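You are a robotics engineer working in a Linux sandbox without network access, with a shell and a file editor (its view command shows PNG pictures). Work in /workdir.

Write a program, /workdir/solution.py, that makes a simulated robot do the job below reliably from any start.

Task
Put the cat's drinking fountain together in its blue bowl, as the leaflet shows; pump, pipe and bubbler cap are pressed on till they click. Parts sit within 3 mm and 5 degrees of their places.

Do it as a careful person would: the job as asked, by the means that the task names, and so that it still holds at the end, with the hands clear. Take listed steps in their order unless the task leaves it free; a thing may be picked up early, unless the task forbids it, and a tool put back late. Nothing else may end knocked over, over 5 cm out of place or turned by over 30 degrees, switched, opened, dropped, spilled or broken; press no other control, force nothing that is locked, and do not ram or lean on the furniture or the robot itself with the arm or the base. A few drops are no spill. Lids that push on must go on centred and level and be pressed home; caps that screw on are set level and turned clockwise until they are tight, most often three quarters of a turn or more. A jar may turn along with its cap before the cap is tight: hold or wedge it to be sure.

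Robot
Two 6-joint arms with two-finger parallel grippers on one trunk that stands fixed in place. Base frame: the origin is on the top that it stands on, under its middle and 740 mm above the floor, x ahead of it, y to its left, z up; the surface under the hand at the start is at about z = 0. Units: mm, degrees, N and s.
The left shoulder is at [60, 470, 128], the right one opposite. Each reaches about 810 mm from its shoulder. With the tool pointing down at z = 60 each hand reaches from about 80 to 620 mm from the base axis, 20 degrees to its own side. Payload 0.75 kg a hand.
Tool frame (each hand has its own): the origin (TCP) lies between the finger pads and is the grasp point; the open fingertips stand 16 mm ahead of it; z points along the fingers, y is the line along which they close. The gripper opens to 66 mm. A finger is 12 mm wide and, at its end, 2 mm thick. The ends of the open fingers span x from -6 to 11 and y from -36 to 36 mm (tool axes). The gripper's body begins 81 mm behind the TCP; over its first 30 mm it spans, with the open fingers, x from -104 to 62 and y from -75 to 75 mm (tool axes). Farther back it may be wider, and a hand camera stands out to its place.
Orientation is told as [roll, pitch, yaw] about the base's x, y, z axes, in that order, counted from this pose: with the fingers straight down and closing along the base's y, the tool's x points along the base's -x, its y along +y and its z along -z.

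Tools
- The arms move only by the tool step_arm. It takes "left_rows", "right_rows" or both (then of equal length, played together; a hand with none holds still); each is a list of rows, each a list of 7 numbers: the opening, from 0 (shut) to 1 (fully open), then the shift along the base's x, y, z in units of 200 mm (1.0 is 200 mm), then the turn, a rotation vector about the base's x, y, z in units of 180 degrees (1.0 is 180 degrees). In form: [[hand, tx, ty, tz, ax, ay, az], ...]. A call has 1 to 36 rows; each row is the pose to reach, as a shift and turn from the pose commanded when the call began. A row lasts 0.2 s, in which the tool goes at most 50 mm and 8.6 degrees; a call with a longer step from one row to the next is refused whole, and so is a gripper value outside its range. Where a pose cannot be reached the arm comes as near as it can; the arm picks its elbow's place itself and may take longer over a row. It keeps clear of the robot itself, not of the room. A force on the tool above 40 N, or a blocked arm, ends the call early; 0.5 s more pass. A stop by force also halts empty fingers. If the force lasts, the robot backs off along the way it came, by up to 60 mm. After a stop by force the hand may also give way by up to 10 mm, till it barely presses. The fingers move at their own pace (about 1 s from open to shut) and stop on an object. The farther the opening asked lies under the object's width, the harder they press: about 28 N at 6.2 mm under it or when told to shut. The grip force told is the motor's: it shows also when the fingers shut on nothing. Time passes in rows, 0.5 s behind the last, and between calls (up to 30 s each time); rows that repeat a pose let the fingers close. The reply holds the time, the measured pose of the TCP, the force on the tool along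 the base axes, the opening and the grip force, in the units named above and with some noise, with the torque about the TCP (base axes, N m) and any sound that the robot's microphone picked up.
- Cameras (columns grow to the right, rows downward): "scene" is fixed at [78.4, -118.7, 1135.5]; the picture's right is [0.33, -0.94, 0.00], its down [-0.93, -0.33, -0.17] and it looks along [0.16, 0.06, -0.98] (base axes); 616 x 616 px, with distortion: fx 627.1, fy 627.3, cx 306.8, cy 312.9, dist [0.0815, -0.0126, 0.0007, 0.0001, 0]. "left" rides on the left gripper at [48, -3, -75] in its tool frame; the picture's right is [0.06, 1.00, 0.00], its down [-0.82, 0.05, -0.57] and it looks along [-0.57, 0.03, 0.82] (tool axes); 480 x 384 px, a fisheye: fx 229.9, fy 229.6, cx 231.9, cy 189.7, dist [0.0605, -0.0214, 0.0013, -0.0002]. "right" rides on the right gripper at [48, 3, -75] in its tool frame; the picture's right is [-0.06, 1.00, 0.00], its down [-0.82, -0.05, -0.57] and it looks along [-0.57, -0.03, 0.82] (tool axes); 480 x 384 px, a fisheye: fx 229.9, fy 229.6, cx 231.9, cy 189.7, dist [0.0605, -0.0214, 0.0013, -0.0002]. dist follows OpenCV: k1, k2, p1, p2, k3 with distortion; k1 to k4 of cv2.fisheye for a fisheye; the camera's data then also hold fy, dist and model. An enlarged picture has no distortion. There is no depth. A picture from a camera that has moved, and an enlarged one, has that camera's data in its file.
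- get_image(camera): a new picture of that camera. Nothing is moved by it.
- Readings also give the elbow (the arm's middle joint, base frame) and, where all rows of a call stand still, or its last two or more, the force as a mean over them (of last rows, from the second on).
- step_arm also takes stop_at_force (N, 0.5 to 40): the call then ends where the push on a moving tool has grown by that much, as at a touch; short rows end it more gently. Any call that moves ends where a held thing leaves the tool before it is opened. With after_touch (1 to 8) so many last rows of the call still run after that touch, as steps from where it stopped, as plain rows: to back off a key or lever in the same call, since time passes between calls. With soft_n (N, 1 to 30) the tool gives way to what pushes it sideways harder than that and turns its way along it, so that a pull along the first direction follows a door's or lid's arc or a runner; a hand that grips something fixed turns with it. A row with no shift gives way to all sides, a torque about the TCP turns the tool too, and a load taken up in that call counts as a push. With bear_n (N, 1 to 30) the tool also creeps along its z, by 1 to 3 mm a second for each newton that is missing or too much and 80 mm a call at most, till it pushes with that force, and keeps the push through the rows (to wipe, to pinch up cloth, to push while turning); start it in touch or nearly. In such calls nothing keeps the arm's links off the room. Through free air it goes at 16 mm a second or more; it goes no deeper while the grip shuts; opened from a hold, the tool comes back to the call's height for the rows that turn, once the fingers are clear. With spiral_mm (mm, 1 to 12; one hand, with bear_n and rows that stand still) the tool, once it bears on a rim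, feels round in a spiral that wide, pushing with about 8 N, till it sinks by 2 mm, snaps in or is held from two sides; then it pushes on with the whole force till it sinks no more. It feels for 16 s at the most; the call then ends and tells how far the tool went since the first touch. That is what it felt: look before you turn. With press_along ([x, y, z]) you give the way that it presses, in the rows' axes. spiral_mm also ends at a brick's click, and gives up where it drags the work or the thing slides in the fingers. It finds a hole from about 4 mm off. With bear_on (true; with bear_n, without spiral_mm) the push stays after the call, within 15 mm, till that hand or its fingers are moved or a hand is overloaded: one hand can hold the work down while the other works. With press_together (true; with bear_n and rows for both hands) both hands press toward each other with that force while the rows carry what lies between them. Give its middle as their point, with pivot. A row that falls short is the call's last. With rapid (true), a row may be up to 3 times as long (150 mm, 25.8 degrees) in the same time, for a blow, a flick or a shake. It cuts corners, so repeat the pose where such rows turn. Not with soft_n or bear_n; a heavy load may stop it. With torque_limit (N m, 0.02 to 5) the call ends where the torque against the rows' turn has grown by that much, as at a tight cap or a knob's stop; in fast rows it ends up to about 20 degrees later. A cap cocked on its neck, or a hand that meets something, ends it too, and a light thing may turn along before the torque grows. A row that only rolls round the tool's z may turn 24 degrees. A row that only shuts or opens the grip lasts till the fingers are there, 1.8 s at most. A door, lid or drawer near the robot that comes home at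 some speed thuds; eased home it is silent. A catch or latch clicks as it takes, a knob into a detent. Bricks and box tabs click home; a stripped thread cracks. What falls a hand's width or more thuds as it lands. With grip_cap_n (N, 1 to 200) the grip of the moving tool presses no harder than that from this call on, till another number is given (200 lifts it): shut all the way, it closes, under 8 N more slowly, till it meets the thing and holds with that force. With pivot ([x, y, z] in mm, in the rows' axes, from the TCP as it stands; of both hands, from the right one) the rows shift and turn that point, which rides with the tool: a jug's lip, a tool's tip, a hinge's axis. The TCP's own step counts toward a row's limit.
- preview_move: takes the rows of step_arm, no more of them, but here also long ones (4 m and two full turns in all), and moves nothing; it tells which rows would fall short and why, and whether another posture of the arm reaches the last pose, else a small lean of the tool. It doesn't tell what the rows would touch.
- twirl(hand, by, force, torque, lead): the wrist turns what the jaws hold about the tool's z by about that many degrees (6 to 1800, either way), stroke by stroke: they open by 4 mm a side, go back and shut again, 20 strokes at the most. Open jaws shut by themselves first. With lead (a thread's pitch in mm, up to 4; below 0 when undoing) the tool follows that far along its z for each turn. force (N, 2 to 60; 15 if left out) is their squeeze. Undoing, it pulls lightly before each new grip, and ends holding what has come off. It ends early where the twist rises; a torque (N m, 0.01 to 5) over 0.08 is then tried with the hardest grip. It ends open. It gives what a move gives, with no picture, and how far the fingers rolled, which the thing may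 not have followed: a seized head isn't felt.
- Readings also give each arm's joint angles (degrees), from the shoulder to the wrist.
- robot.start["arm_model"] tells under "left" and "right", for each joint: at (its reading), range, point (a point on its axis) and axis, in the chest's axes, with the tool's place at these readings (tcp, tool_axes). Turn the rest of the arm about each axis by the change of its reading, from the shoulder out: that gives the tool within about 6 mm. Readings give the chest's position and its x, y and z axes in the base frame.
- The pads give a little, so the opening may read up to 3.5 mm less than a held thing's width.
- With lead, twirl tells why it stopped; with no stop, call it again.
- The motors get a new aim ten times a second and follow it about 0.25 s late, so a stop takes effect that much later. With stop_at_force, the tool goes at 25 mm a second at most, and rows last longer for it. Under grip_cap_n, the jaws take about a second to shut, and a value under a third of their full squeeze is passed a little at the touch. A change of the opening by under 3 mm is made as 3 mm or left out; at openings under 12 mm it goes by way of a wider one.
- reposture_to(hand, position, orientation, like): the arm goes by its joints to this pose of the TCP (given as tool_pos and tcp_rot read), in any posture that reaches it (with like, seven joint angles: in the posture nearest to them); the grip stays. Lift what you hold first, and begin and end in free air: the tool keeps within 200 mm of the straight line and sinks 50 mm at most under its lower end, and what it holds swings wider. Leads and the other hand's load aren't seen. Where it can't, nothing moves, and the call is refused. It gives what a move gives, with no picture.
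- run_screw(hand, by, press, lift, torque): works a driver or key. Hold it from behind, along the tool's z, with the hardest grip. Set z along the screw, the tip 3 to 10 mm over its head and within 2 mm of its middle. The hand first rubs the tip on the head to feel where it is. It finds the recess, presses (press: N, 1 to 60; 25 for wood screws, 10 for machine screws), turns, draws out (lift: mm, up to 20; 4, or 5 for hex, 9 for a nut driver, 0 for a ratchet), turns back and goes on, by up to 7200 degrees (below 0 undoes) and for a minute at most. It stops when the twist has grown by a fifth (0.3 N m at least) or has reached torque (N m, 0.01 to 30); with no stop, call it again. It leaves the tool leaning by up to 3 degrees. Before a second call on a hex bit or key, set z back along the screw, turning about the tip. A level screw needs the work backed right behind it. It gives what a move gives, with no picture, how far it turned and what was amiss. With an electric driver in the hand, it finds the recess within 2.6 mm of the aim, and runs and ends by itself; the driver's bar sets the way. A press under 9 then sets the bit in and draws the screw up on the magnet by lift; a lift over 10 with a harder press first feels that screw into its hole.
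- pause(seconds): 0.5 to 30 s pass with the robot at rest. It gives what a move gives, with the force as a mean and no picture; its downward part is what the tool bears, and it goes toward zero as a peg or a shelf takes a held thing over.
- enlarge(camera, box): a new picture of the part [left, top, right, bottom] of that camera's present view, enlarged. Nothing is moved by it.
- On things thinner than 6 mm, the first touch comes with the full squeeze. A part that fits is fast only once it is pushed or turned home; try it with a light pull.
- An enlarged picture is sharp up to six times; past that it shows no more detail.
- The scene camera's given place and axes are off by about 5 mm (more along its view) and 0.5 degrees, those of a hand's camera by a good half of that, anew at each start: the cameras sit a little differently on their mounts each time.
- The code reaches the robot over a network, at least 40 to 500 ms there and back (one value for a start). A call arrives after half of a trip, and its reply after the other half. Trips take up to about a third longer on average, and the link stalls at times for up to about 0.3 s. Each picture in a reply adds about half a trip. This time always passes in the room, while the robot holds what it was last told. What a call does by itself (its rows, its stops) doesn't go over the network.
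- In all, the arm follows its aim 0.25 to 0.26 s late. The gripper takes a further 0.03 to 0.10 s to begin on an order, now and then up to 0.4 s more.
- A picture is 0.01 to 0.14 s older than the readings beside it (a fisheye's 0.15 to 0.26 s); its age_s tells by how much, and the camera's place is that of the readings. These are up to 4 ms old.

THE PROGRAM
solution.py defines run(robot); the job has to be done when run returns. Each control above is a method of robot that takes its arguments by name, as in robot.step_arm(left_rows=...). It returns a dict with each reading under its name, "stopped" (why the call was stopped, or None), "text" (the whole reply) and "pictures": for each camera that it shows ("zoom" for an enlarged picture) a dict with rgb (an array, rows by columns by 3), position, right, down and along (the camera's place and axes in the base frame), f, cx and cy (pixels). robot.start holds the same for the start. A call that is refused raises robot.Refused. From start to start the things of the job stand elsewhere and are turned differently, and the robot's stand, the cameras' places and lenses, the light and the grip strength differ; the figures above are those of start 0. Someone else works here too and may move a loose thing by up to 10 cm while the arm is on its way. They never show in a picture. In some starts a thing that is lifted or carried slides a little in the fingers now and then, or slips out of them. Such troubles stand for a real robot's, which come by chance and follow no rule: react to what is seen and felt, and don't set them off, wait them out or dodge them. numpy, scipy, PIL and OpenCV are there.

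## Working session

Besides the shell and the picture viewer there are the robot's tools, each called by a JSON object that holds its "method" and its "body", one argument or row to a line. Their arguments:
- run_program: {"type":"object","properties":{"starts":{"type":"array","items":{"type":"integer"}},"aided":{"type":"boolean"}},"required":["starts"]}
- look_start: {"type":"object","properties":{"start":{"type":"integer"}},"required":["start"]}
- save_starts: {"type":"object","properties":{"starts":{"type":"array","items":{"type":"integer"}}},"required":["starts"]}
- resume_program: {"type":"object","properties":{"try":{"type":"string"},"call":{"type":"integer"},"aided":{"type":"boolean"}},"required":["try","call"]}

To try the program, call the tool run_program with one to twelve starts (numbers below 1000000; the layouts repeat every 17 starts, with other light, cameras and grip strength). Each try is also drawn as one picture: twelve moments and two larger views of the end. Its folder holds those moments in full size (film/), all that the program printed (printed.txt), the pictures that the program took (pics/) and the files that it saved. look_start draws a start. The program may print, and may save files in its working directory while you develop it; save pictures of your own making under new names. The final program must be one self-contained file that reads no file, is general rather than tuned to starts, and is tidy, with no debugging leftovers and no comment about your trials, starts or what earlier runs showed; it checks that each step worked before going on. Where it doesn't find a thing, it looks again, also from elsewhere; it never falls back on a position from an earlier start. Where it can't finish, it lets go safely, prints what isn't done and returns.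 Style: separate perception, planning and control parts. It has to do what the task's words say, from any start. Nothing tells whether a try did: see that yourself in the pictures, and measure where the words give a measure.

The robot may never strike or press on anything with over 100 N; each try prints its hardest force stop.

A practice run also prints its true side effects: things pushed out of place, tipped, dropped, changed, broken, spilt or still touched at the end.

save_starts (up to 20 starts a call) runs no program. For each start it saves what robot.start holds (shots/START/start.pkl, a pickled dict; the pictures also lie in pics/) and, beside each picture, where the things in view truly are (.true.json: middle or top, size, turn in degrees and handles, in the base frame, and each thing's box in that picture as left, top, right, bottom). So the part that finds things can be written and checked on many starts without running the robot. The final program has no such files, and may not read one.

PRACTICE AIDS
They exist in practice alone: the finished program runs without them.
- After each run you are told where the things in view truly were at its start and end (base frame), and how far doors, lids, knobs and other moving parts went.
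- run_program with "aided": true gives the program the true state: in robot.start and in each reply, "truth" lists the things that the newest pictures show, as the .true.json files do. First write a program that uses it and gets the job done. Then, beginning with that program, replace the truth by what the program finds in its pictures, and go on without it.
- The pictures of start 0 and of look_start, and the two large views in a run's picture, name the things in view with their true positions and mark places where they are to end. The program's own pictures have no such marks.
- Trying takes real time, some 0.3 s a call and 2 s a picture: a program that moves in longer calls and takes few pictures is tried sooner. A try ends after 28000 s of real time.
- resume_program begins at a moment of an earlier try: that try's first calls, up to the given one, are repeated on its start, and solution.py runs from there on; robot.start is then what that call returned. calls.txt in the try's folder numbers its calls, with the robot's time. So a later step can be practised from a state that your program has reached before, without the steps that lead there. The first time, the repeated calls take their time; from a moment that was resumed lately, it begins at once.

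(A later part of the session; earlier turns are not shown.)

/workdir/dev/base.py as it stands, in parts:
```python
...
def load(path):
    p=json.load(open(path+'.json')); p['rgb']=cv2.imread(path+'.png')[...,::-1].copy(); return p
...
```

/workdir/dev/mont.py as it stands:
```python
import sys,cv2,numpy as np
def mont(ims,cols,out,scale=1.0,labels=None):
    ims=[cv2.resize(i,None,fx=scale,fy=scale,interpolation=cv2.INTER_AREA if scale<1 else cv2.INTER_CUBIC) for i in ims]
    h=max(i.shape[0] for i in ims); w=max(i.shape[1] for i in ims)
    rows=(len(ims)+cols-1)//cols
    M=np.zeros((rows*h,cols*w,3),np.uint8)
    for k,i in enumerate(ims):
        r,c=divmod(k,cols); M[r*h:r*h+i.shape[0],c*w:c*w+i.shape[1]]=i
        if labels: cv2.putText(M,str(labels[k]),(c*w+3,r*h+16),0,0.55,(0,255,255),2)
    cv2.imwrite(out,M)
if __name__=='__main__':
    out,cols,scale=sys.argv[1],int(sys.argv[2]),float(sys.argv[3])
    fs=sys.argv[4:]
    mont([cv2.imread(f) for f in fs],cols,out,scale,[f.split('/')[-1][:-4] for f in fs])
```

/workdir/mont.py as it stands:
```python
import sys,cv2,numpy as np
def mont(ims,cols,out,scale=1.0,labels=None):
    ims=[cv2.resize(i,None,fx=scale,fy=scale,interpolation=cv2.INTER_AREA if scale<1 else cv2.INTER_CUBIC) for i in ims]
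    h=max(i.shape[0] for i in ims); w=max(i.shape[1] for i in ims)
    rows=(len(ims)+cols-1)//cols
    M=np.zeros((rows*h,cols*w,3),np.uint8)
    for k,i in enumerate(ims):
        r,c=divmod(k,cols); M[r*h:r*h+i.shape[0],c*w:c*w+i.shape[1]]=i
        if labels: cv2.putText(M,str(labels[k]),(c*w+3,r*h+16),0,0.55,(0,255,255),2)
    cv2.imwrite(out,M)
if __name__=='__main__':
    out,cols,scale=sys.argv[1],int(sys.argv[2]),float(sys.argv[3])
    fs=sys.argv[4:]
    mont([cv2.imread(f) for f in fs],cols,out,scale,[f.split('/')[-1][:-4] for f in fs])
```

```bash
mkdir -p /workdir/src; cd /workdir/src; cat > a_geometry.py <<'E'
"""Puts the cat's drinking fountain together in its bowl, in the order of the leaflet."""
import cv2
import numpy as np
from scipy import ndimage
from scipy.optimize import least_squares
from scipy.spatial.transform import Rotation

# ======================================================================================
# Geometry. Lengths are in mm, angles in degrees, poses are 4 x 4 matrices.
# ======================================================================================

UP = np.array([0.0, 0.0, 1.0])
TOOL_DOWN = np.diag([-1.0, 1.0, -1.0])


def unit(v):
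    v = np.asarray(v, float)
    return v / (np.linalg.norm(v, axis=-1, keepdims=True) + 1e-12)


def rot_y(angle):
    c, s = np.cos(np.radians(angle)), np.sin(np.radians(angle))
    return np.array([[c, 0, s], [0, 1.0, 0], [-s, 0, c]])


def rot_z(angle):
    c, s = np.cos(np.radians(angle)), np.sin(np.radians(angle))
    return np.array([[c, -s, 0], [s, c, 0], [0, 0, 1.0]])


def rot_vec(vector):
    return Rotation.from_rotvec(vector, degrees=True).as_matrix()


def vec_of(rotation):
    return Rotation.from_matrix(rotation).as_rotvec(degrees=True)


def angle_between(a, b):
    return float(np.degrees(np.arccos(np.clip(unit(a) @ unit(b), -1, 1))))


def rot_between(a, b):
    """The shortest turn that takes direction a to direction b."""
    return rot_vec(unit(np.cross(a, b) + [1e-12, 0, 0]) * angle_between(a, b))


def bearing(v):
    return float(np.degrees(np.arctan2(v[1], v[0])))


def pose(position=(0, 0, 0), rotation=np.eye(3)):
    matrix = np.eye(4)
    matrix[:3, :3], matrix[:3, 3] = rotation, position
    return matrix


def inverse(matrix):
    return pose(-matrix[:3, :3].T @ matrix[:3, 3], matrix[:3, :3].T)


def apply(matrix, points):
    return np.asarray(points, float) @ matrix[:3, :3].T + matrix[:3, 3]


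def shifted(matrix, shift):
    return pose(matrix[:3, 3] + shift, matrix[:3, :3])


def twist(six):
    """A small pose change from three shifts and a rotation vector."""
    return pose(six[:3], rot_vec(six[3:]))


def six_of(matrix):
    return np.r_[matrix[:3, 3], vec_of(matrix[:3, :3])]


def circle(radius, height, count, centre=(0, 0)):
    a = np.arange(count) * 2 * np.pi / count
    return np.stack([centre[0] + radius * np.cos(a), centre[1] + radius * np.sin(a),
                     np.full(count, float(height))], 1)


def tool_rotation(heading, lean):
    """Fingers down and leaning toward the heading; the hand camera looks that way too."""
    return rot_z(heading) @ rot_y(-lean) @ TOOL_DOWN
E
cat > b_shapes.py <<'E'


# ======================================================================================
# The parts: bodies of revolution, standing on z = 0 as they are to be fitted.
# ======================================================================================

class Shape:
    """A cross-section of (radius, height, weight) corners; a weight marks a visible edge."""

    def __init__(self, section, marks=(), fittings=()):
        section = np.array(section, float)
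        self.start, self.end = section[:, :2], np.roll(section[:, :2], -1, 0)
        self.edges = [tuple(corner) for corner in section if corner[2] > 0] + list(marks)
        self.fittings = fittings
        self.radius, self.height = section[:, 0].max(), section[:, 1].max()

    def outline(self, eye, spacing):
        """Points, tangents and weights along the edges and the outline seen from the eye."""
        points, tangents, weights = [], [], []
        for radius, height, weight in self.edges:
            ring = circle(radius, height, int(np.clip(2 * np.pi * radius / spacing, 14, 150)))
            points.append(ring)
            tangents.append(unit(np.cross(UP, ring)))
            weights.append(np.full(len(ring), weight))
        reach, facing = np.hypot(eye[0], eye[1]) + 1e-9, np.arctan2(eye[1], eye[0])
        for (r0, z0), (r1, z1) in zip(self.start, self.end):
            if z1 - z0 < 4 or r0 == 0:
                continue
            cosine = (r0 + (r1 - r0) / (z1 - z0) * (eye[2] - z0)) / reach
            if abs(cosine) >= 1:
                continue
            count = max(2, int((z1 - z0) / spacing))
            t = (np.arange(count)[:, None] + 0.5) / count
            for a in facing + np.arccos(cosine) * np.array([1, -1]):
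                foot = np.array([r0 * np.cos(a), r0 * np.sin(a), z0])
                span = np.array([r1 * np.cos(a), r1 * np.sin(a), z1]) - foot
                points.append(foot + t * span)
                tangents.append(np.tile(unit(span), (count, 1)))
                weights.append(np.ones(count))
        for shape, place in self.fittings:
            p, t, w = shape.outline(eye - place, spacing)
            points.append(p + place)
            tangents.append(t)
            weights.append(w)
        return np.vstack(points), np.vstack(tangents), np.concatenate(weights)

    def hides(self, points, eye):
        """Which of the points this body hides from the eye."""
        ray = unit(eye - points)
        hidden = np.zeros(len(points), bool)
        middle = UP * self.height / 2 - points
        miss = np.linalg.norm(np.cross(middle, ray), axis=1)
        near = miss < np.hypot(self.radius, self.height / 2)
        p, d = points[near, None, :], ray[near, None, :]
        (r0, z0), (r1, z1) = self.start.T, self.end.T
        flat = z0 == z1
        slope = (r1 - r0) / np.where(flat, 1, z1 - z0)
        base, growth = r0 + slope * (p[..., 2] - z0), slope * d[..., 2]
        a = d[..., 0] ** 2 + d[..., 1] ** 2 - growth ** 2
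        b = p[..., 0] * d[..., 0] + p[..., 1] * d[..., 1] - base * growth
        c = p[..., 0] ** 2 + p[..., 1] ** 2 - base ** 2
        limit = np.linalg.norm(eye - p, axis=-1)
        with np.errstate(all="ignore"):
            t = (z0 - p[..., 2]) / d[..., 2]
            r = np.hypot(p[..., 0] + t * d[..., 0], p[..., 1] + t * d[..., 1])
            hit = flat & (t > 0.3) & (t < limit) & ((r - r0) * (r - r1) < 0)
            root = np.sqrt(b * b - a * c)
            for t in ((-b + root) / a, (-b - root) / a):
                z = p[..., 2] + t * d[..., 2]
                hit |= ~flat & (t > 0.3) & (t < limit) & ((z - z0) * (z - z1) < 0)
        hidden[near] = hit.any(1)
        for shape, place in self.fittings:
            hidden |= shape.hides(points - place, eye - place)
        return hidden


POCKET_CIRCLE, TRAY_FLOOR = 50.0, 3.0
POCKET = Shape([(24.0, 3, 0.4), (24.0, 9, 1), (21.8, 9, 1), (21.8, 3, 0.4)])
POCKET_PLACES = circle(POCKET_CIRCLE, 0, 3)
SHAPES = {
    "bowl": Shape([(0, 0, 0), (82, 0, 0.5), (88, 78.2, 1), (86.5, 80, 0), (84.6, 80, 1), (83, 56, 0.6),
                   (77, 56, 0.8), (76, 4, 0.3), (26.4, 4, 0.6), (26.4, 12, 1), (23.6, 12, 1), (23.0, 4, 0.6),
                   (0, 4, 0)]),
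    "pump": Shape([(0, 0, 0), (20.5, 0, 0), (22, 1.5, 1), (22, 32.5, 1), (20.5, 34, 0.5), (6, 34, 0.3),
                   (6, 46.5, 0.5), (4.6, 48, 0.3), (0, 48, 0)], marks=[(22.05, 11.5, 1), (22.05, 23.5, 1)]),
    "sleeve": Shape([(22.8, 0, 0.5), (29.5, 0, 1), (29.5, 26, 1), (22.8, 26, 1)]),
    "pipe": Shape([(7.5, 0, 0.7), (12, 0, 1), (12, 6, 1), (9, 6, 0.4), (9, 88.5, 0.7), (7.6, 90, 0.5),
                   (6.3, 90, 1), (6.3, 1.2, 0)]),
    "tray": Shape([(9.8, 0, 0.7), (79.5, 0, 0.7), (79.5, 8, 1), (76.5, 8, 1), (76.5, 3, 0.3), (15, 3, 0.4),
                   (15, 24, 1), (9.8, 24, 1)], fittings=[(POCKET, place) for place in POCKET_PLACES]),
    "pod": Shape([(0, 0, 0), (19, 0, 0), (20, 1, 1), (20, 16, 1), (19, 17, 0.4), (0, 17, 0)],
                 marks=[(16.6, 17.05, 1.5)]),
    "dish": Shape([(9.8, 0, 0.5), (78, 0, 0), (82, 5, 0), (89, 5, 0.6), (89, 8, 1), (78, 8, 1), (74, 3, 0.5),
                   (15, 3, 0.7), (15, 20, 1), (9.8, 20, 1.5)]),
    "ring": Shape([(9.4, 0, 0.5), (14.8, 0, 0), (16, 1.2, 1), (16, 8.8, 1), (14.8, 10, 0.4), (10.8, 10, 0.5),
                   (9.4, 8.7, 1)]),
    "cup": Shape([(9.7, 0, 0.7), (22, 0, 0.3), (22, 3, 0), (29, 11.6, 1), (29, 20, 1), (26, 20, 1),
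                  (26, 12, 0.6), (19.8, 4, 0.6), (9.7, 4, 1)]),
    "cap": Shape([(9.3, 0, 0), (16, 0, 1), (16, 14, 0.7), (13, 18.5, 0.3), (8, 22, 0.3), (3.5, 23, 1.5),
                  (0, 23, 0), (0, 14, 0), (9.3, 14, 0)]),
}
E
cat > c_edges.py <<'E'


# ======================================================================================
# Perception: pictures, and fitting known edges to them.
# ======================================================================================

class View:
    """One picture with its lens, and the pose that is taken for its camera."""

    def __init__(self, picture):
        self.rgb = picture["rgb"].astype(np.float32)
        self.size = np.array(self.rgb.shape[1::-1])
        self.focal = np.array([picture["f"], picture.get("fy", picture["f"])])
        self.centre = np.array([picture["cx"], picture["cy"]])
        self.model, self.dist = picture.get("model"), picture.get("dist")
        u, _, vt = np.linalg.svd(np.array([picture["right"], picture["down"], picture["along"]]).T)
        self.pose = pose(picture["position"], u @ vt)
        self.clear = np.ones(self.rgb.shape[:2], np.uint8)
        if self.model == "fisheye":
            self.clear[:] = 0
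            cv2.circle(self.clear, tuple(int(c) for c in self.centre), FISHEYE_RADIUS, 1, -1)

    def pixels(self, points):
        """Where points, given in the camera's frame, show in the picture."""
        xy, z = points[..., :2], points[..., 2:]
        if self.model == "fisheye":
            r = np.linalg.norm(xy, axis=-1, keepdims=True) + 1e-9
            angle = np.minimum(np.arctan2(r, z), 1.6)
            flat = xy / r * angle * np.polyval([*self.dist[::-1], 1], angle ** 2)
        else:
            flat = np.clip(xy / np.maximum(z, 1e-3), -3, 3)
            if self.model == "radial":
                k1, k2, p1, p2, k3 = self.dist
                r2 = np.minimum((flat ** 2).sum(-1, keepdims=True), 1.5)
                flat = (flat * (np.polyval([k3, k2, k1, 1], r2) + 2 * flat @ [[p2], [p1]])
                        + r2 * np.array([p2, p1]))
        return flat * self.focal + self.centre

    def project(self, points):
        return self.pixels(apply(inverse(self.pose), points))

    def shows(self, pixels):
        u, v = np.moveaxis(np.round(pixels).astype(int), -1, 0)
        inside = (u > 1) & (v > 1) & (u < self.size[0] - 2) & (v < self.size[1] - 2)
        return inside & (self.clear[np.where(inside, v, 0), np.where(inside, u, 0)] > 0)


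FISHEYE_RADIUS = 258


def sample(image, pixels):
    """The image at the pixels, of any array shape, interpolated."""
    flat = pixels.reshape(-1, 2).astype(np.float32)
    grid = np.vstack([flat, np.zeros((-len(flat) % 1024, 2), np.float32)]).reshape(-1, 1024, 2)
    values = cv2.remap(image, grid, None, cv2.INTER_LINEAR, borderMode=cv2.BORDER_REPLICATE)
    return values.reshape(len(grid) * 1024, -1)[:len(flat)].reshape(*pixels.shape[:-1], -1)


class Model:
    """Bodies that move as one: (shape, pose in the model) pairs."""

    def __init__(self, bodies):
        self.bodies = list(bodies)

    def hides(self, points, eye):
        hidden = np.zeros(len(points), bool)
        for shape, place in self.bodies:
            back = inverse(place)
            hidden |= shape.hides(apply(back, points), apply(back, eye))
        return hidden

    def outline(self, eye, focal):
        """The edges that can be seen from the eye, about every four pixels."""
        pieces = []
        for shape, place in self.bodies:
            local = apply(inverse(place), eye)
            points, tangents, weights = shape.outline(local, 4 * np.linalg.norm(local) / focal)
            pieces.append((apply(place, points), tangents @ place[:3, :3].T, weights))
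        points, tangents, weights = (np.concatenate(part) for part in zip(*pieces))
        seen = ~self.hides(points + 0.02 * unit(eye - points), eye)
        return points[seen], tangents[seen], weights[seen]


class EdgeProbe:
    """The picture's edges across each edge point of a model at a given pose."""

    STEP = 0.5

    def __init__(self, view, model, place, reach, screens=()):
        to_camera = inverse(view.pose) @ place
        eye = inverse(to_camera)[:3, 3]
        points, tangents, weights = model.outline(eye, view.focal[0])
        keep = view.shows(view.pixels(apply(to_camera, points)))
        for screen, screen_place in screens:
            back = inverse(screen_place) @ place
            keep[keep] = ~screen.hides(apply(back, points[keep]), apply(back, eye))
        self.points, tangents, self.weights = points[keep], tangents[keep], weights[keep]
        self.count = len(self.points)
        if self.count < 8:
            self.count = 0
            return

        def image_of(p):
            return view.pixels(apply(to_camera, p))

        self.pixels = image_of(self.points)
        along = unit(image_of(self.points + 0.05 * tangents) - self.pixels)
        self.normals = along[:, ::-1] * [1, -1]
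        moves = [np.tile(axis, (self.count, 1)) for axis in np.eye(3)]
        moves += [np.radians(np.cross(axis, self.points)) for axis in np.eye(3)]
        self.slopes = np.stack([((image_of(self.points + 0.01 * move) - self.pixels) * self.normals).sum(1) * 100
                                for move in moves], 1)
        self.offsets = np.arange(-reach, reach + 0.1, self.STEP)
        line = self.pixels[:, None] + self.offsets[:, None] * self.normals[:, None]
        colour = np.mean([sample(view.rgb, line + side * along[:, None]) for side in (-1.6, 0, 1.6)], 0)
        change = np.linalg.norm(ndimage.gaussian_filter1d(colour, 1.3, axis=1, order=1), axis=2) / self.STEP
        change *= view.shows(line)
        left, middle, right = change[:, :-2], change[:, 1:-1], change[:, 2:]
        row, column = np.nonzero((middle > left) & (middle >= right) & (left > 0) & (right > 0))
        a, b, c = left[row, column], middle[row, column], right[row, column]
        contrast = b / (ndimage.uniform_filter1d(colour.mean(2), 7, axis=1)[row, column + 1] + 25)
        self.peaks = np.zeros(change.shape)
        self.places = np.tile(self.offsets, (self.count, 1))
        self.peaks[row, column + 1] = contrast ** 2 / (contrast ** 2 + 0.07 ** 2)
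        self.places[row, column + 1] += self.STEP * 0.5 * (a - c) / (a - 2 * b + c)

    def attraction(self, width):
        """For each offset of each point: how well its best edge suits, and where that edge lies."""
        best, target = np.zeros(self.peaks.shape), np.zeros(self.peaks.shape)
        span = int(np.ceil(2.5 * width / self.STEP))
        peaks, places = (np.pad(table, ((0, 0), (span, span))) for table in (self.peaks, self.places))
        for start in range(2 * span + 1):
            window = slice(start, start + len(self.offsets))
            suits = peaks[:, window] * np.exp(-0.5 * ((places[:, window] - self.offsets) / width) ** 2)
            better = suits > best
            best[better], target[better] = suits[better], places[:, window][better]
        return best, target

    def pull(self, tables, changes):
        index = np.round((changes @ self.slopes.T - self.offsets[0]) / self.STEP).astype(int)
        inside = (index >= 0) & (index < len(self.offsets))
        rows, index = np.arange(self.count), np.where(inside, index, 0)
        return tables[0][rows, index] * inside * self.weights, tables[1][rows, index]


class Fit:
    """A model's fitted pose, the information matrix from the edges and the share of edges found."""

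    def __init__(self, place, information, support, count):
        self.pose, self.information, self.support, self.count = place, information, support, count


EDGE_NOISE = 1.5


def fit_model(views, model, guess, spread, screens=(), tries=120):
    """Fits the model's pose to the edges in the views.

    spread is the doubt in the guess: a 6 x 6 covariance or six deviations, in the model's axes.
    screens are (model, pose) pairs that may hide it. Many starting poses are tried at once.
    """
    spread = np.asarray(spread, float)
    covariance = np.diag(spread ** 2) if spread.ndim == 1 else spread
    covariance = covariance + 1e-6 * np.eye(6)
    prior = np.linalg.inv(covariance)
    scatter = np.random.default_rng(0).multivariate_normal(np.zeros(6), covariance, tries)
    scatter[0] = 0
    place = guess
    for stage in range(3):
        probes = [EdgeProbe(view, model, place, 4, screens) for view in views]
        views_used = [view for view, probe in zip(views, probes) if probe.count]
        probes = [probe for probe in probes if probe.count]
        if not probes:
            return Fit(guess, np.zeros((6, 6)), 0.0, 0)
        changes, widths = np.zeros((1, 6)), (1.0, 0.7, 0.7)
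        if stage < 2:
            changes = scatter
            doubt = max(np.percentile((scatter @ probe.slopes.T).std(0), 80) for probe in probes)
            if stage == 1:
                changes, doubt = scatter[:tries // 3] * min(1, 2.0 / (doubt + 1e-6)), min(doubt, 2.0)
            probes = [EdgeProbe(view, model, place, int(min(2.5 * doubt + 4, 60)), screens) for view in views_used]
            widths = np.geomspace(np.clip(doubt / 3, 1.0, 4.0), 0.8, 4)
        so_far = six_of(inverse(guess) @ place)
        for width in widths:
            tables = [probe.attraction(width) for probe in probes]
            for _ in range(4):
                information, push = np.zeros((len(changes), 6, 6)), np.zeros((len(changes), 6))
                score = np.zeros(len(changes))
                for probe, table in zip(probes, tables):
                    weight, target = probe.pull(table, changes)
                    pairs = (probe.slopes[:, :, None] * probe.slopes[:, None, :]).reshape(-1, 36)
                    information += (weight @ pairs).reshape(-1, 6, 6) / EDGE_NOISE ** 2
                    push += (weight * target) @ probe.slopes / EDGE_NOISE ** 2
                    score += weight.sum(1)
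                changes = np.linalg.solve(information + prior, (push - prior @ so_far)[..., None])[..., 0]
        total = changes + so_far
        best = np.argmax(score - 0.5 * ((total @ prior) * total).sum(1))
        place = place @ twist(changes[best])
    weight_sum = sum(probe.weights.sum() for probe in probes)
    return Fit(place, information[best], score[best] / weight_sum, sum(probe.count for probe in probes))
E
cd ../dev; cat > lib.py <<'E'
import glob as _g
for _f in sorted(_g.glob('/workdir/src/[a-z]_*.py')): exec(compile(open(_f).read(),_f,'exec'))
import pickle, json, sys
from mont import mont
from base import read_log, Log, plots
np.set_printoptions(linewidth=200,suppress=True,precision=2)
def draw(view,items,scale=2,crop=None,screens=()):
    im=cv2.resize(np.clip(view.rgb[...,::-1]*min(3,230/np.percentile(view.rgb,99)),0,255).astype(np.uint8),None,fx=scale,fy=scale,interpolation=cv2.INTER_CUBIC)
    pts=[]
    for k,(model,place) in enumerate(items):
        pr=EdgeProbe(view,model,place,3,[it for j,it in enumerate(items) if j!=k and isinstance(it[0],Model)]+list(screens))
        if not pr.count: continue
        b,t=pr.attraction(0.7); b=b[:,len(pr.offsets)//2]; pts.append(pr.pixels)
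        for (u,v),w in zip(pr.pixels,b):
            cv2.circle(im,(int(((u+.5)*scale-.5)*16),int(((v+.5)*scale-.5)*16)),14,(0,255,0) if w>0.35 else (0,0,255),-1,cv2.LINE_AA,4)
    if crop and pts:
        p=np.vstack(pts); c=(p.min(0)+p.max(0))/2*scale; h=np.ptp(p,axis=0).max()*scale*0.55+8
        im=cv2.resize(cv2.getRectSubPix(im,(int(2*h),int(2*h)),tuple(map(float,c))),(crop,crop),interpolation=cv2.INTER_AREA)
    return im
def short(t): return t['name'].split()[-1]
def true_pose(t):
    n=short(t); c=np.array(t['centre'],float)
    if n=='pipe':
        R=rot_z(t['yaw'])@rot_y(t['tilt']); return pose([c[0],c[1],10.4]-R[:,2]*45,R)
    return pose([c[0],c[1],0],rot_z(t['yaw']))
E
cat > t1.py <<'E'
from lib import *
import glob
ims=[];lab=[]
for run in ('005_start16','005_start11'):
  for t,z in pickle.load(open(f'../runs/{run}/zooms.pkl','rb')):
    n=short(t)
    if n not in SHAPES or (run[-2:]=='11')!=(n in('cup',)): continue
    v=View(z); m=Model([(SHAPES[n],pose())]); g=true_pose(t)
    best=None
    for yaw in ((0,30,60,90) if n=='tray' else (0,90,180,270) if n=='pipe' else (0,)):
        g=true_pose(dict(t,yaw=t['yaw']+yaw))
        f=fit_model([v],m,g,[5,5,5 if n=='pipe' else 0.1,.5,.5,5 if n=='tray' else .1],tries=300)
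        if best is None or f.support>best[0].support: best=f,yaw,g
    f,yaw,g=best; print(n,yaw,six_of(inverse(g)@f.pose),f.support,f.count)
    ims.append(draw(v,[(m,f.pose)],2,crop=450)); lab.append(n)
mont(ims,4,'../tmp/a.png',1,lab)
E
time python3 t1.py
```

```text
bowl 0 [-2.84 -8.87  0.01 -0.01  0.18 -0.  ] 0.3535371404390896 828
sleeve 0 [ 0.04  8.26 -0.07  0.43  0.42 -0.  ] 0.6237400968354496 479
tray 60 [-4.97 -8.86 -0.05 -0.42 -0.09 -7.77] 0.3055383160640077 1554
pod 0 [-9.59  1.77 -0.05 -0.56  0.54  0.  ] 0.6176385358255334 499
dish 0 [-8.64  4.24 -0.05 -0.16  0.65 -0.  ] 0.4056876003731654 688
ring 0 [-10.05   1.91  -0.01   0.02   0.01  -0.  ] 0.553874960514727 314
pump 0 [-3.44 -8.55 -0.02  0.06  0.45  0.  ] 0.523789702285448 559
pipe 0 [ 3.52 -9.13  1.43 -0.27 -0.15  0.  ] 0.808059127431717 335
cap 0 [ 6.76  7.78 -0.01 -0.5  -0.15  0.  ] 0.5588613268269009 320
cup 0 [ 9.48 -9.99 -0.04 -0.81  0.06  0.  ] 0.4938143426300486 583
real	0m7.815s
user	0m13.854s
sys	0m0.240s
```

View /workdir/tmp/a.png

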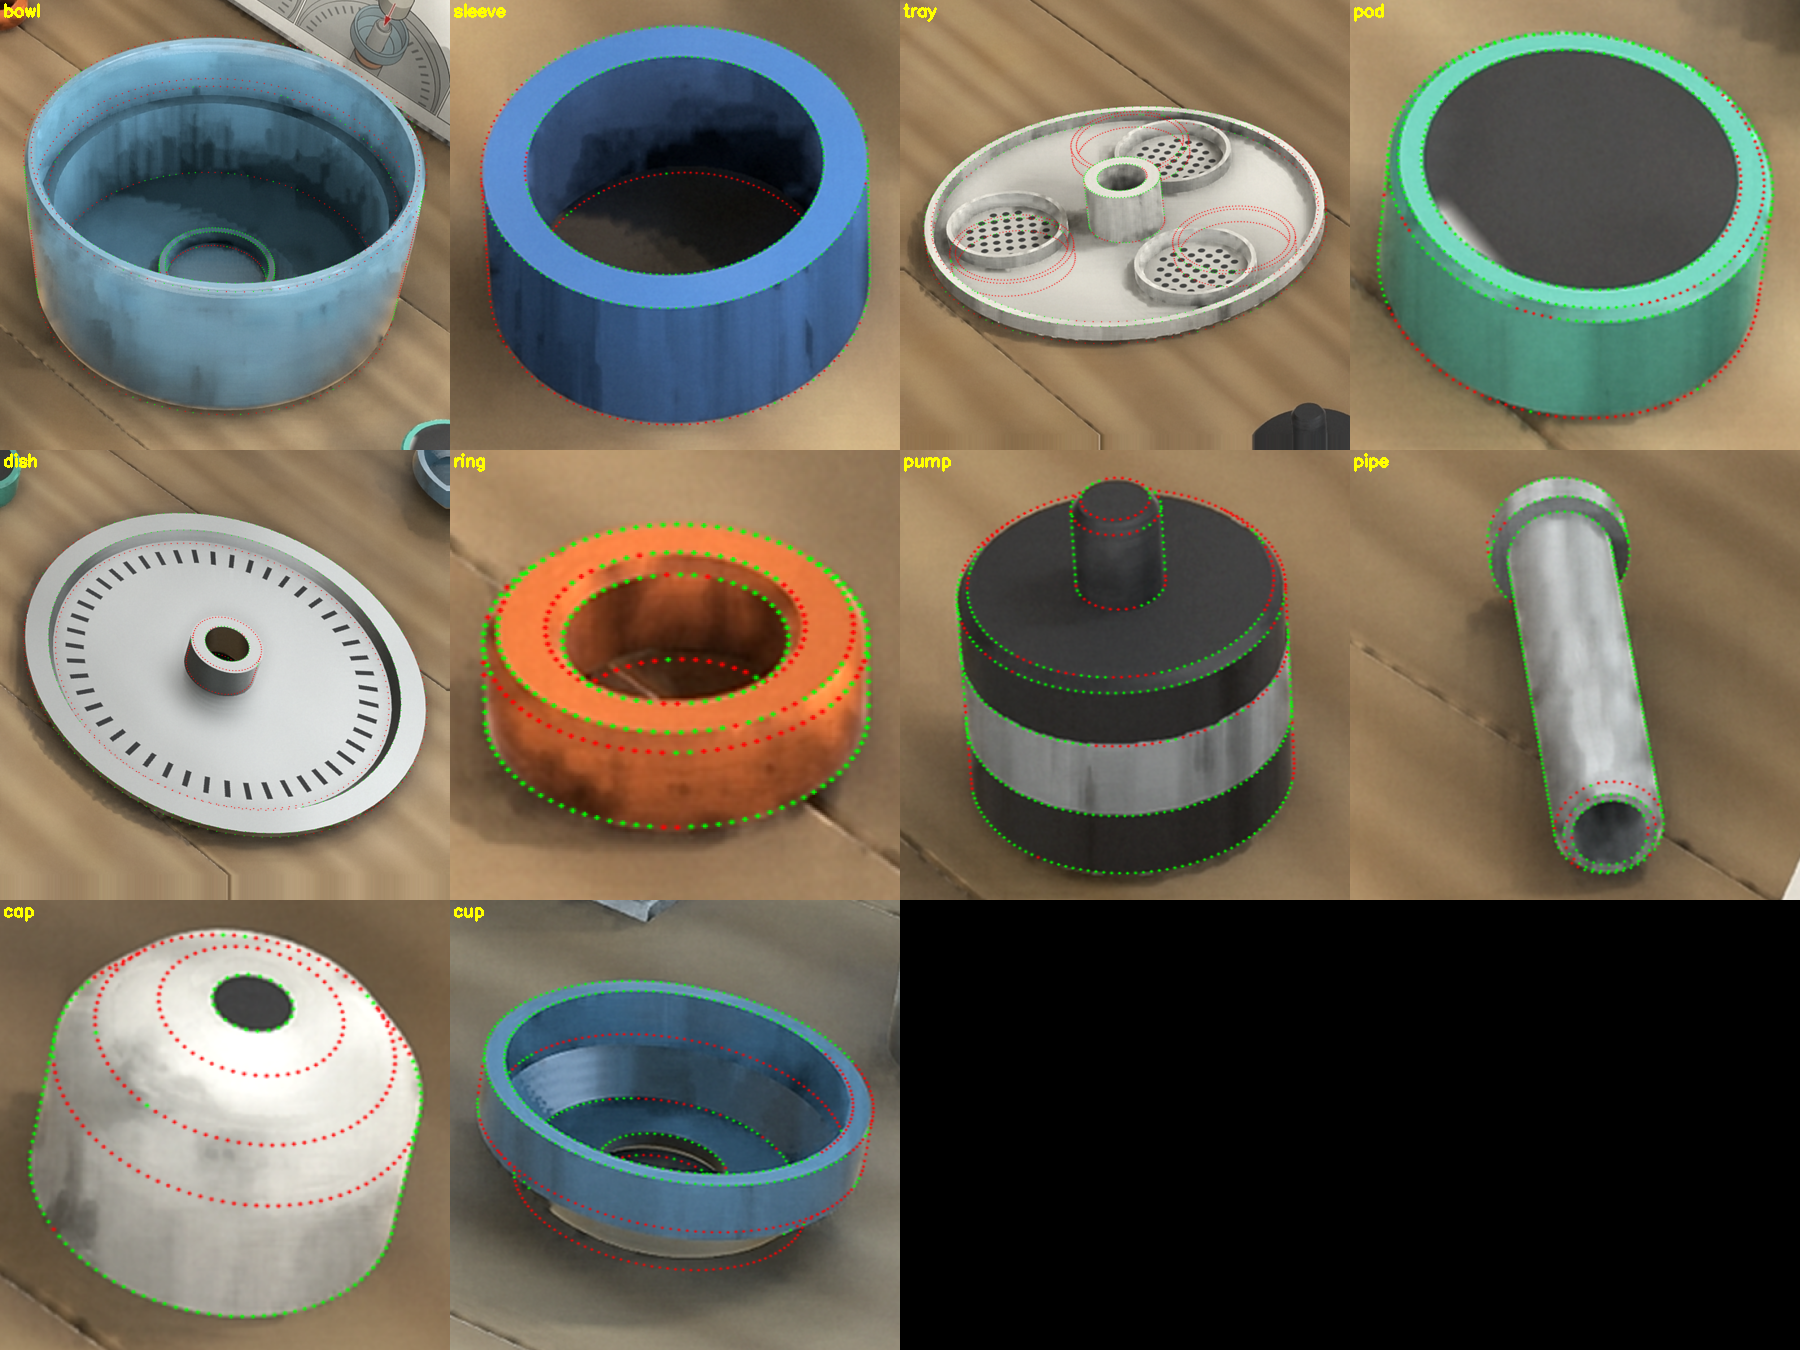

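```bash
cd /workdir/dev; cat > t2.py <<'E'
from lib import *
import glob
from base import load
Z={}
for run in ('005_start16','005_start11','005_start14'):
  for t,z in pickle.load(open(f'../runs/{run}/zooms.pkl','rb')): Z.setdefault(short(t),[]).append((t,z))
T={short(t):t for t in json.load(open('../shots/2/pics/000_scene.true.json'))['things'] if t['centre'][0] not in(235,158)}
for n,k in (('bowl',6),('tray',7),('sleeve',8),('pump',8),('ring',10),('cup',10),('pod',10)):
    Z[n].append((T[n],load(f'../runs/003_start2/pics/{k:03d}_zoom')))
def ringscore(v,model,place,r,z,centres,DR,DZ):
    eye=apply(inverse(place),v.pose[:3,3]); out=np.zeros((len(DR),len(DZ))); n=0
    for c in centres:
        class One(Model):
            def outline(s,eye,focal):
                p=circle(r,z,90); t=unit(np.cross(UP,p)); p=p+c; ok=~model.hides(p+0.02*unit(eye-p),eye); return p[ok],t[ok],np.ones(ok.sum())
        pr=EdgeProbe(v,One([]),place,30)
        if not pr.count: continue
        b,_=pr.attraction(0.9); rad=unit((pr.points-c)*[1,1,0]); sr=(pr.slopes[:,:3]*rad).sum(1); sz=pr.slopes[:,2]
        off=DR[:,None,None]*sr+DZ[None,:,None]*sz
        idx=np.clip(np.round((off+30)/0.5).astype(int),0,120); out+=b[np.arange(pr.count),idx].sum(-1); n+=pr.count
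    return out,n
for n in sys.argv[1:]:
    m=Model([(SHAPES[n],pose())]); F=[]
    for t,z in Z[n]:
        v=View(z); best=None
        for yaw in (range(0,120,10) if n=='tray' else (0,)):
          for dx in ((0,),(-10,0,10))[n!='tray' and n!='bowl']:
            g=true_pose(dict(t,yaw=t['yaw']+yaw)); g=shifted(g,unit(g[:3,3]-v.pose[:3,3])*[dx,dx,0])
            f=fit_model([v],m,g,[5,5,3,.5,.5,4 if n=='tray' else .1],tries=150)
            if best is None or f.support>best[0].support: best=f,yaw,g
        f,yaw,g=best
        if n=='tray': print('yaw',yaw+six_of(inverse(g)@f.pose)[5])
        if f.support>0.25: F.append((v,f.pose,f.support))
    print(n,[round(f[2],2) for f in F])
    DR=np.arange(-2,2.01,0.1); DZ=np.arange(-3,3.01,0.1)
    E=[(e,[np.zeros(3)]) for e in SHAPES[n].edges]+([(e,POCKET_PLACES) for e in POCKET.edges] if n=='tray' else [])
    for (r,z,w),cs in E:
        S=0;N=1e-9
        for v,pl,_ in F:
            s,k=ringscore(v,m,pl,r,z,cs,DR,DZ); S=S+s;N+=k
        if N<1: continue
        S=ndimage.gaussian_filter(S,1); i,j=np.unravel_index(S.argmax(),S.shape)
        print(f'   ({r},{z}) {S[20,30]/N:.2f} -> ({r+DR[i]:.1f},{z+DZ[j]:.1f}) {S[i,j]/N:.2f}',end=';')
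    print()
    if n in('tray','bowl','dish'): cv2.imwrite(f'../tmp/{n}.png',draw(F[0][0],[(m,F[0][1])],2,crop=640))
E
sed -i 's/(83, 56, 0.6)/(83, 50.5, 0.6)/; s/(77, 56, 0.8)/(77, 50.5, 0.8)/' ../src/b_shapes.py
time OMP_NUM_THREADS=1 python3 t2.py bowl tray dish sleeve pod ring cup pump cap pipe;  python3 mont.py ../tmp/a.png 3 1 ../tmp/{bowl,tray,dish}.png
```

```text
bowl [np.float64(0.38), np.float64(0.38), np.float64(0.36), np.float64(0.28)]
   (82.0,0.0) 0.20 -> (80.0,2.5) 0.37;   (88.0,78.2) 0.39 -> (88.0,78.2) 0.39;   (84.6,80.0) 0.31 -> (82.8,81.9) 0.39;   (83.0,50.5) 0.36 -> (81.4,51.5) 0.46;   (77.0,50.5) 0.29 -> (75.0,51.5) 0.40;   (76.0,4.0) 0.25 -> (74.9,7.0) 0.31;   (26.4,4.0) 0.43 -> (26.2,1.8) 0.63;   (26.4,12.0) 0.52 -> (26.4,12.1) 0.52;   (23.6,12.0) 0.53 -> (23.7,11.9) 0.55;   (23.0,4.0) 0.39 -> (22.5,6.0) 0.62;
yaw 28.908028685229343
yaw 26.78584431226081
yaw 29.169853147424075
yaw 95.1163930085403
tray [np.float64(0.47), np.float64(0.41), np.float64(0.48), np.float64(0.32)]
   (9.8,0.0) 0.20 -> (9.5,1.9) 0.68;   (79.5,0.0) 0.32 -> (79.5,1.4) 0.71;   (79.5,8.0) 0.75 -> (79.6,8.0) 0.76;   (76.5,8.0) 0.69 -> (76.4,8.0) 0.69;   (76.5,3.0) 0.58 -> (76.6,2.9) 0.58;   (15.0,3.0) 0.64 -> (15.0,2.9) 0.64;   (15.0,24.0) 0.77 -> (15.0,24.0) 0.77;   (9.8,24.0) 0.86 -> (9.7,24.0) 0.89;   (24.0,3.0) 0.24 -> (23.6,2.5) 0.25;   (24.0,9.0) 0.25 -> (22.8,9.9) 0.29;   (21.8,9.0) 0.27 -> (22.8,9.9) 0.29;   (21.8,3.0) 0.20 -> (19.8,2.2) 0.26;
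dish [np.float64(0.48), np.float64(0.48), np.float64(0.45)]
   (9.8,0.0) 0.46 -> (9.7,1.7) 0.90;   (89.0,5.0) 0.53 -> (88.9,7.9) 0.91;   (89.0,8.0) 0.87 -> (88.9,7.9) 0.90;   (78.0,8.0) 0.46 -> (78.3,7.9) 0.65;   (74.0,3.0) 0.03 -> (75.5,2.9) 0.70;   (15.0,3.0) 0.12 -> (16.0,2.9) 0.88;   (15.0,20.0) 0.04 -> (16.0,19.8) 0.59;   (9.8,20.0) 0.88 -> (9.7,19.9) 0.93;
sleeve [np.float64(0.89), np.float64(0.76), np.float64(0.86), np.float64(0.88)]
   (22.8,0.0) 0.14 -> (23.6,0.3) 0.70;   (29.5,0.0) 0.78 -> (29.5,0.0) 0.78;   (29.5,26.0) 0.80 -> (29.5,26.0) 0.80;   (22.8,26.0) 0.89 -> (22.8,26.0) 0.89;
pod [np.float64(0.79), np.float64(0.53), np.float64(0.82)]
   (20.0,1.0) 0.59 -> (20.0,1.1) 0.59;   (20.0,16.0) 0.65 -> (20.0,15.9) 0.66;   (19.0,17.0) 0.60 -> (20.0,16.0) 0.65;   (16.6,17.05) 0.77 -> (16.5,17.1) 0.77;
ring [np.float64(0.56), np.float64(0.34)]
   (9.4,0.0) 0.18 -> (10.2,0.5) 0.33;   (16.0,1.2) 0.38 -> (15.1,0.3) 0.41;   (16.0,8.8) 0.47 -> (16.0,8.7) 0.47;   (14.8,10.0) 0.48 -> (14.9,10.0) 0.50;   (10.8,10.0) 0.36 -> (9.2,9.0) 0.58;   (9.4,8.7) 0.57 -> (9.4,8.8) 0.57;
cup [np.float64(0.61), np.float64(0.64), np.float64(0.74), np.float64(0.66)]
   (9.7,0.0) 0.35 -> (9.7,1.6) 0.79;   (22.0,0.0) 0.10 -> (21.0,1.4) 0.61;   (29.0,11.6) 0.22 -> (29.0,10.0) 0.77;   (29.0,20.0) 0.84 -> (29.0,20.0) 0.84;   (26.0,20.0) 0.85 -> (25.9,20.0) 0.87;   (26.0,12.0) 0.23 -> (26.0,9.9) 0.74;   (19.8,4.0) 0.67 -> (20.0,4.0) 0.75;   (9.7,4.0) 0.82 -> (9.7,4.0) 0.82;
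pump [np.float64(0.65), np.float64(0.53), np.float64(0.75), np.float64(0.75)]
   (22.0,1.5) 0.68 -> (21.9,1.2) 0.72;   (22.0,32.5) 0.76 -> (22.0,32.3) 0.78;   (20.5,34.0) 0.60 -> (22.0,32.4) 0.75;   (6.0,34.0) 0.57 -> (6.0,33.9) 0.58;   (6.0,46.5) 0.46 -> (4.8,48.0) 0.49;   (4.6,48.0) 0.49 -> (4.9,47.9) 0.59;   (22.05,11.5) 0.77 -> (22.2,11.7) 0.81;   (22.05,23.5) 0.67 -> (22.1,23.9) 0.82;
cap [np.float64(0.56), np.float64(0.55), np.float64(0.59)]
   (16.0,0.0) 0.78 -> (16.0,0.0) 0.78;   (16.0,14.0) 0.36 -> (16.0,14.7) 0.44;   (13.0,18.5) 0.14 -> (13.6,18.6) 0.29;   (8.0,22.0) 0.06 -> (10.0,21.4) 0.16;   (3.5,23.0) 0.89 -> (3.5,23.0) 0.89;
pipe [np.float64(0.81), np.float64(0.52), np.float64(0.79)]
   (7.5,0.0) 0.74 -> (7.3,0.0) 0.80;   (12.0,0.0) 0.78 -> (12.0,0.0) 0.78;   (12.0,6.0) 0.81 -> (11.9,6.0) 0.81;   (9.0,6.0) 0.77 -> (9.0,6.0) 0.77;   (9.0,88.5) 0.31 -> (7.8,90.2) 0.56;   (7.6,90.0) 0.58 -> (7.8,90.1) 0.64;   (6.3,90.0) 0.72 -> (6.2,89.9) 0.74;
real	0m44.978s
user	0m44.610s
sys	0m0.752s
```

View /workdir/tmp/a.png

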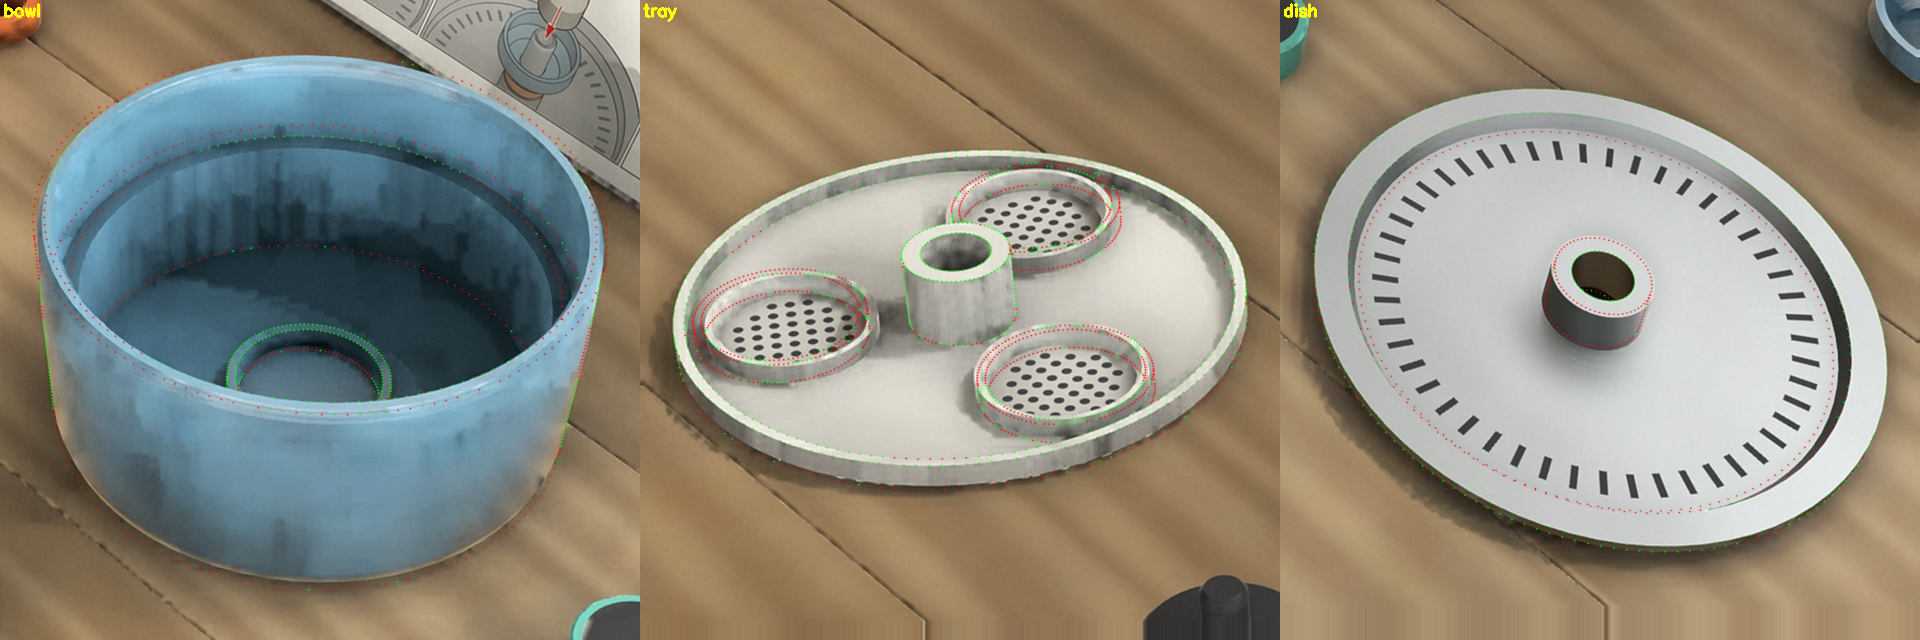

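```bash
cd /workdir/dev; python3 - <<'E'
s=open('../src/b_shapes.py').read()
i=s.index('POCKET_CIRCLE, TRAY_FLOOR')
s=s[:i]+'''POCKET_CIRCLE, TRAY_FLOOR = 48.0, 3.0
POCKET = Shape([(23.8, 3, 0.4), (23.8, 9, 1), (22.0, 9, 1), (21.0, 8, 0.3), (21.0, 3, 0.4)])
POCKET_PLACES = circle(POCKET_CIRCLE, 0, 3)
SHAPES = {
    "bowl": Shape([(0, 0, 0), (80, 0, 0), (82, 2, 0.5), (88, 78, 1), (86.5, 80, 0), (84.6, 80, 1), (83.4, 78.7, 0.5),
                   (81.4, 51, 0.6), (75.4, 51, 0.8), (75, 6, 0.3), (26.4, 6, 0.6), (26.4, 12, 1), (23.6, 12, 1),
                   (22.5, 11, 0.3), (22.5, 6, 0.6), (0, 6, 0)]),
    "pump": Shape([(0, 0, 0), (20.7, 0, 0), (22, 1.3, 1), (22, 32.4, 1), (20.5, 34, 0.5), (6, 34, 0.3),
                   (6, 46.7, 0.4), (4.8, 48, 0.4), (0, 48, 0)], marks=[(22.1, 11.8, 1), (22.1, 23.8, 1)]),
    "sleeve": Shape([(22.8, 1, 0.5), (23.8, 0, 0), (29.5, 0, 1), (29.5, 26, 1), (22.8, 26, 1)]),
    "pipe": Shape([(7.4, 0, 0.7), (12, 0, 1), (12, 6, 1), (9, 6, 0.5), (9, 88.8, 0.5), (7.8, 90, 0.6),
                   (6.2, 90, 1), (6.2, 1.2, 0)]),
    "tray": Shape([(9.7, 1.7, 0.7), (11.2, 0, 0), (78, 0, 0), (79.5, 1.4, 0.7), (79.5, 8, 1), (76.5, 8, 1),
                   (76.5, 3, 0.3), (15, 3, 0.5), (15, 24, 1), (9.7, 24, 1)],
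                  fittings=[(POCKET, place) for place in POCKET_PLACES]),
    "pod": Shape([(0, 0, 0), (19, 0, 0), (20, 1, 1), (20, 16, 1), (19, 17, 0.4), (0, 17, 0)],
                 marks=[(16.5, 17.05, 1.5)]),
    "dish": Shape([(9.7, 1.7, 0.7), (11.2, 0, 0), (78, 0, 0), (82, 5, 0), (89, 5, 0.4), (89, 8, 1), (78.3, 8, 1),
                   (75.5, 3, 0.5), (16, 3, 0.7), (16, 20, 1), (9.7, 20, 1.5)]),
    "ring": Shape([(9.4, 1.2, 0.5), (10.8, 0, 0), (14.8, 0, 0), (16, 1.2, 1), (16, 8.8, 1), (14.8, 10, 0.4),
                   (10.8, 10, 0.5), (9.4, 8.8, 1)]),
    "cup": Shape([(9.7, 1.6, 0.7), (11.2, 0, 0), (20, 0, 0), (21, 1.4, 0.3), (29, 10, 1), (29, 20, 1), (26, 20, 1),
                  (26, 10, 0.6), (20, 4, 0.6), (9.7, 4, 1)]),
    "cap": Shape([(9.3, 0, 0), (16, 0, 1), (16, 15, 0.5), (13.6, 18.6, 0.3), (10, 21.3, 0.2), (3.5, 23, 1.5),
                  (0, 23, 0), (0, 14, 0), (9.3, 14, 0)]),
}
'''
open('../src/b_shapes.py','w').write(s)
E
OMP_NUM_THREADS=1 python3 t2.py bowl tray dish ring
```

```text
bowl [np.float64(0.33), np.float64(0.41), np.float64(0.41), np.float64(0.33)]
   (82.0,2.0) 0.25 -> (80.4,5.0) 0.54;   (88.0,78.0) 0.46 -> (87.9,78.1) 0.47;   (84.6,80.0) 0.32 -> (82.7,81.7) 0.56;   (83.4,78.7) 0.24 -> (82.8,81.7) 0.52;   (81.4,51.0) 0.68 -> (81.4,51.2) 0.70;   (75.4,51.0) 0.48 -> (74.9,51.2) 0.62;   (75.0,6.0) 0.26 -> (74.2,9.0) 0.47;   (26.4,6.0) 0.55 -> (26.3,5.9) 0.56;   (26.4,12.0) 0.42 -> (26.7,13.4) 0.56;   (23.6,12.0) 0.42 -> (23.8,15.0) 0.53;   (22.5,11.0) 0.39 -> (22.5,9.6) 0.50;   (22.5,6.0) 0.55 -> (22.8,5.9) 0.60;
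yaw 29.082341149844716
yaw 28.248856603638043
yaw 27.748852881359397
yaw 16.44680950065225
tray [np.float64(0.55), np.float64(0.49), np.float64(0.51)]
   (9.7,1.7) 0.65 -> (9.9,1.2) 0.66;   (79.5,1.4) 0.72 -> (79.5,1.3) 0.73;   (79.5,8.0) 0.77 -> (79.6,8.0) 0.79;   (76.5,8.0) 0.72 -> (76.5,7.9) 0.72;   (76.5,3.0) 0.59 -> (76.5,2.9) 0.59;   (15.0,3.0) 0.65 -> (15.0,2.9) 0.66;   (15.0,24.0) 0.75 -> (15.0,24.0) 0.75;   (9.7,24.0) 0.88 -> (9.7,24.0) 0.88;   (23.8,3.0) 0.29 -> (22.2,1.6) 0.35;   (23.8,9.0) 0.42 -> (22.9,8.3) 0.44;   (22.0,9.0) 0.43 -> (22.9,8.3) 0.44;   (21.0,8.0) 0.28 -> (23.0,8.2) 0.44;   (21.0,3.0) 0.33 -> (22.0,1.8) 0.36;
dish [np.float64(0.82), np.float64(0.74), np.float64(0.82)]
   (9.7,1.7) 0.85 -> (9.7,1.8) 0.86;   (89.0,5.0) 0.52 -> (88.9,7.9) 0.92;   (89.0,8.0) 0.90 -> (89.0,8.0) 0.90;   (78.3,8.0) 0.64 -> (78.4,7.9) 0.66;   (75.5,3.0) 0.78 -> (75.5,3.1) 0.78;   (16.0,3.0) 0.88 -> (15.9,2.8) 0.89;   (16.0,20.0) 0.59 -> (16.0,19.9) 0.59;   (9.7,20.0) 0.93 -> (9.7,20.0) 0.93;
ring [np.float64(0.58), np.float64(0.34)]
   (9.4,1.2) 0.31 -> (8.6,1.9) 0.33;   (16.0,1.2) 0.39 -> (15.1,0.3) 0.41;   (16.0,8.8) 0.46 -> (15.0,10.2) 0.47;   (14.8,10.0) 0.47 -> (14.9,10.1) 0.50;   (10.8,10.0) 0.36 -> (9.2,9.0) 0.59;   (9.4,8.8) 0.57 -> (9.3,8.9) 0.58;
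```

```bash
cd /workdir/dev; cat > t3.py <<'E'
sys_argv=[]
import sys; sys.argv=sys.argv[:1]
exec(open('t2.py').read())
m=Model([(SHAPES['tray'],pose())]); F=[]
for t,z in Z['tray'][:3]:
    v=View(z); g=true_pose(dict(t,yaw=t['yaw']+29)); f=fit_model([v],m,g,[5,5,3,.5,.5,2],tries=300)
    pm=Model([(POCKET,pose())])
    for c in POCKET_PLACES:
        h=fit_model([v],pm,f.pose@pose(c),[2,2,.01,.01,.01,.01],tries=100)
        o=apply(inverse(f.pose),h.pose[:3,3]); print(round(np.hypot(*o[:2]),2),round(bearing(o)+six_of(inverse(g)@f.pose)[5]+29,1),round(h.support,2),end=' | ')
        if h.support>0.4: F.append((v,h.pose))
    print()
DR=np.arange(-1,1.01,0.1); DZ=np.arange(-1.5,1.51,0.1)
for r,z,w in POCKET.edges:
    S=0;N=1e-9
    for v,pl in F:
        s,k=ringscore(v,pm,pl,r,z,[np.zeros(3)],DR,DZ); S=S+s;N+=k
    S=ndimage.gaussian_filter(S,1); i,j=np.unravel_index(S.argmax(),S.shape); print(f'   ({r},{z}) -> ({r+DR[i]:.1f},{z+DZ[j]:.1f}) {S[i,j]/N:.2f}')
a=Z['bowl'][0][1]['rgb'][...,::-1]; b=Z['bowl'][1][1]['rgb'][...,::-1]; c=Z['bowl'][2][1]['rgb'][...,::-1]; d=Z['tray'][2][1]['rgb'][...,::-1]
mont([a[190:310,490:610],a[330:450,230:350],b[290:410,270:390],b[95:215,270:390],cv2.resize(c,(240,240))[::2,::2],d[200:320,200:320]],3,'../tmp/a.png',4)
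E
OMP_NUM_THREADS=1 python3 t3.py
```

```text
47.76 29.2 0.6 | 46.29 149.4 0.57 | 47.02 -89.3 0.6 | 
47.73 28.3 0.67 | 45.98 149.2 0.62 | 47.39 -89.5 0.25 | 
47.16 29.9 0.71 | 47.12 149.4 0.72 | 46.77 -90.3 0.69 | 
   (23.8,3.0) -> (23.8,3.5) 0.56
   (23.8,9.0) -> (23.8,9.0) 0.76
   (22.0,9.0) -> (21.9,9.0) 0.64
   (21.0,8.0) -> (22.0,9.0) 0.65
   (21.0,3.0) -> (20.7,3.5) 0.61
```

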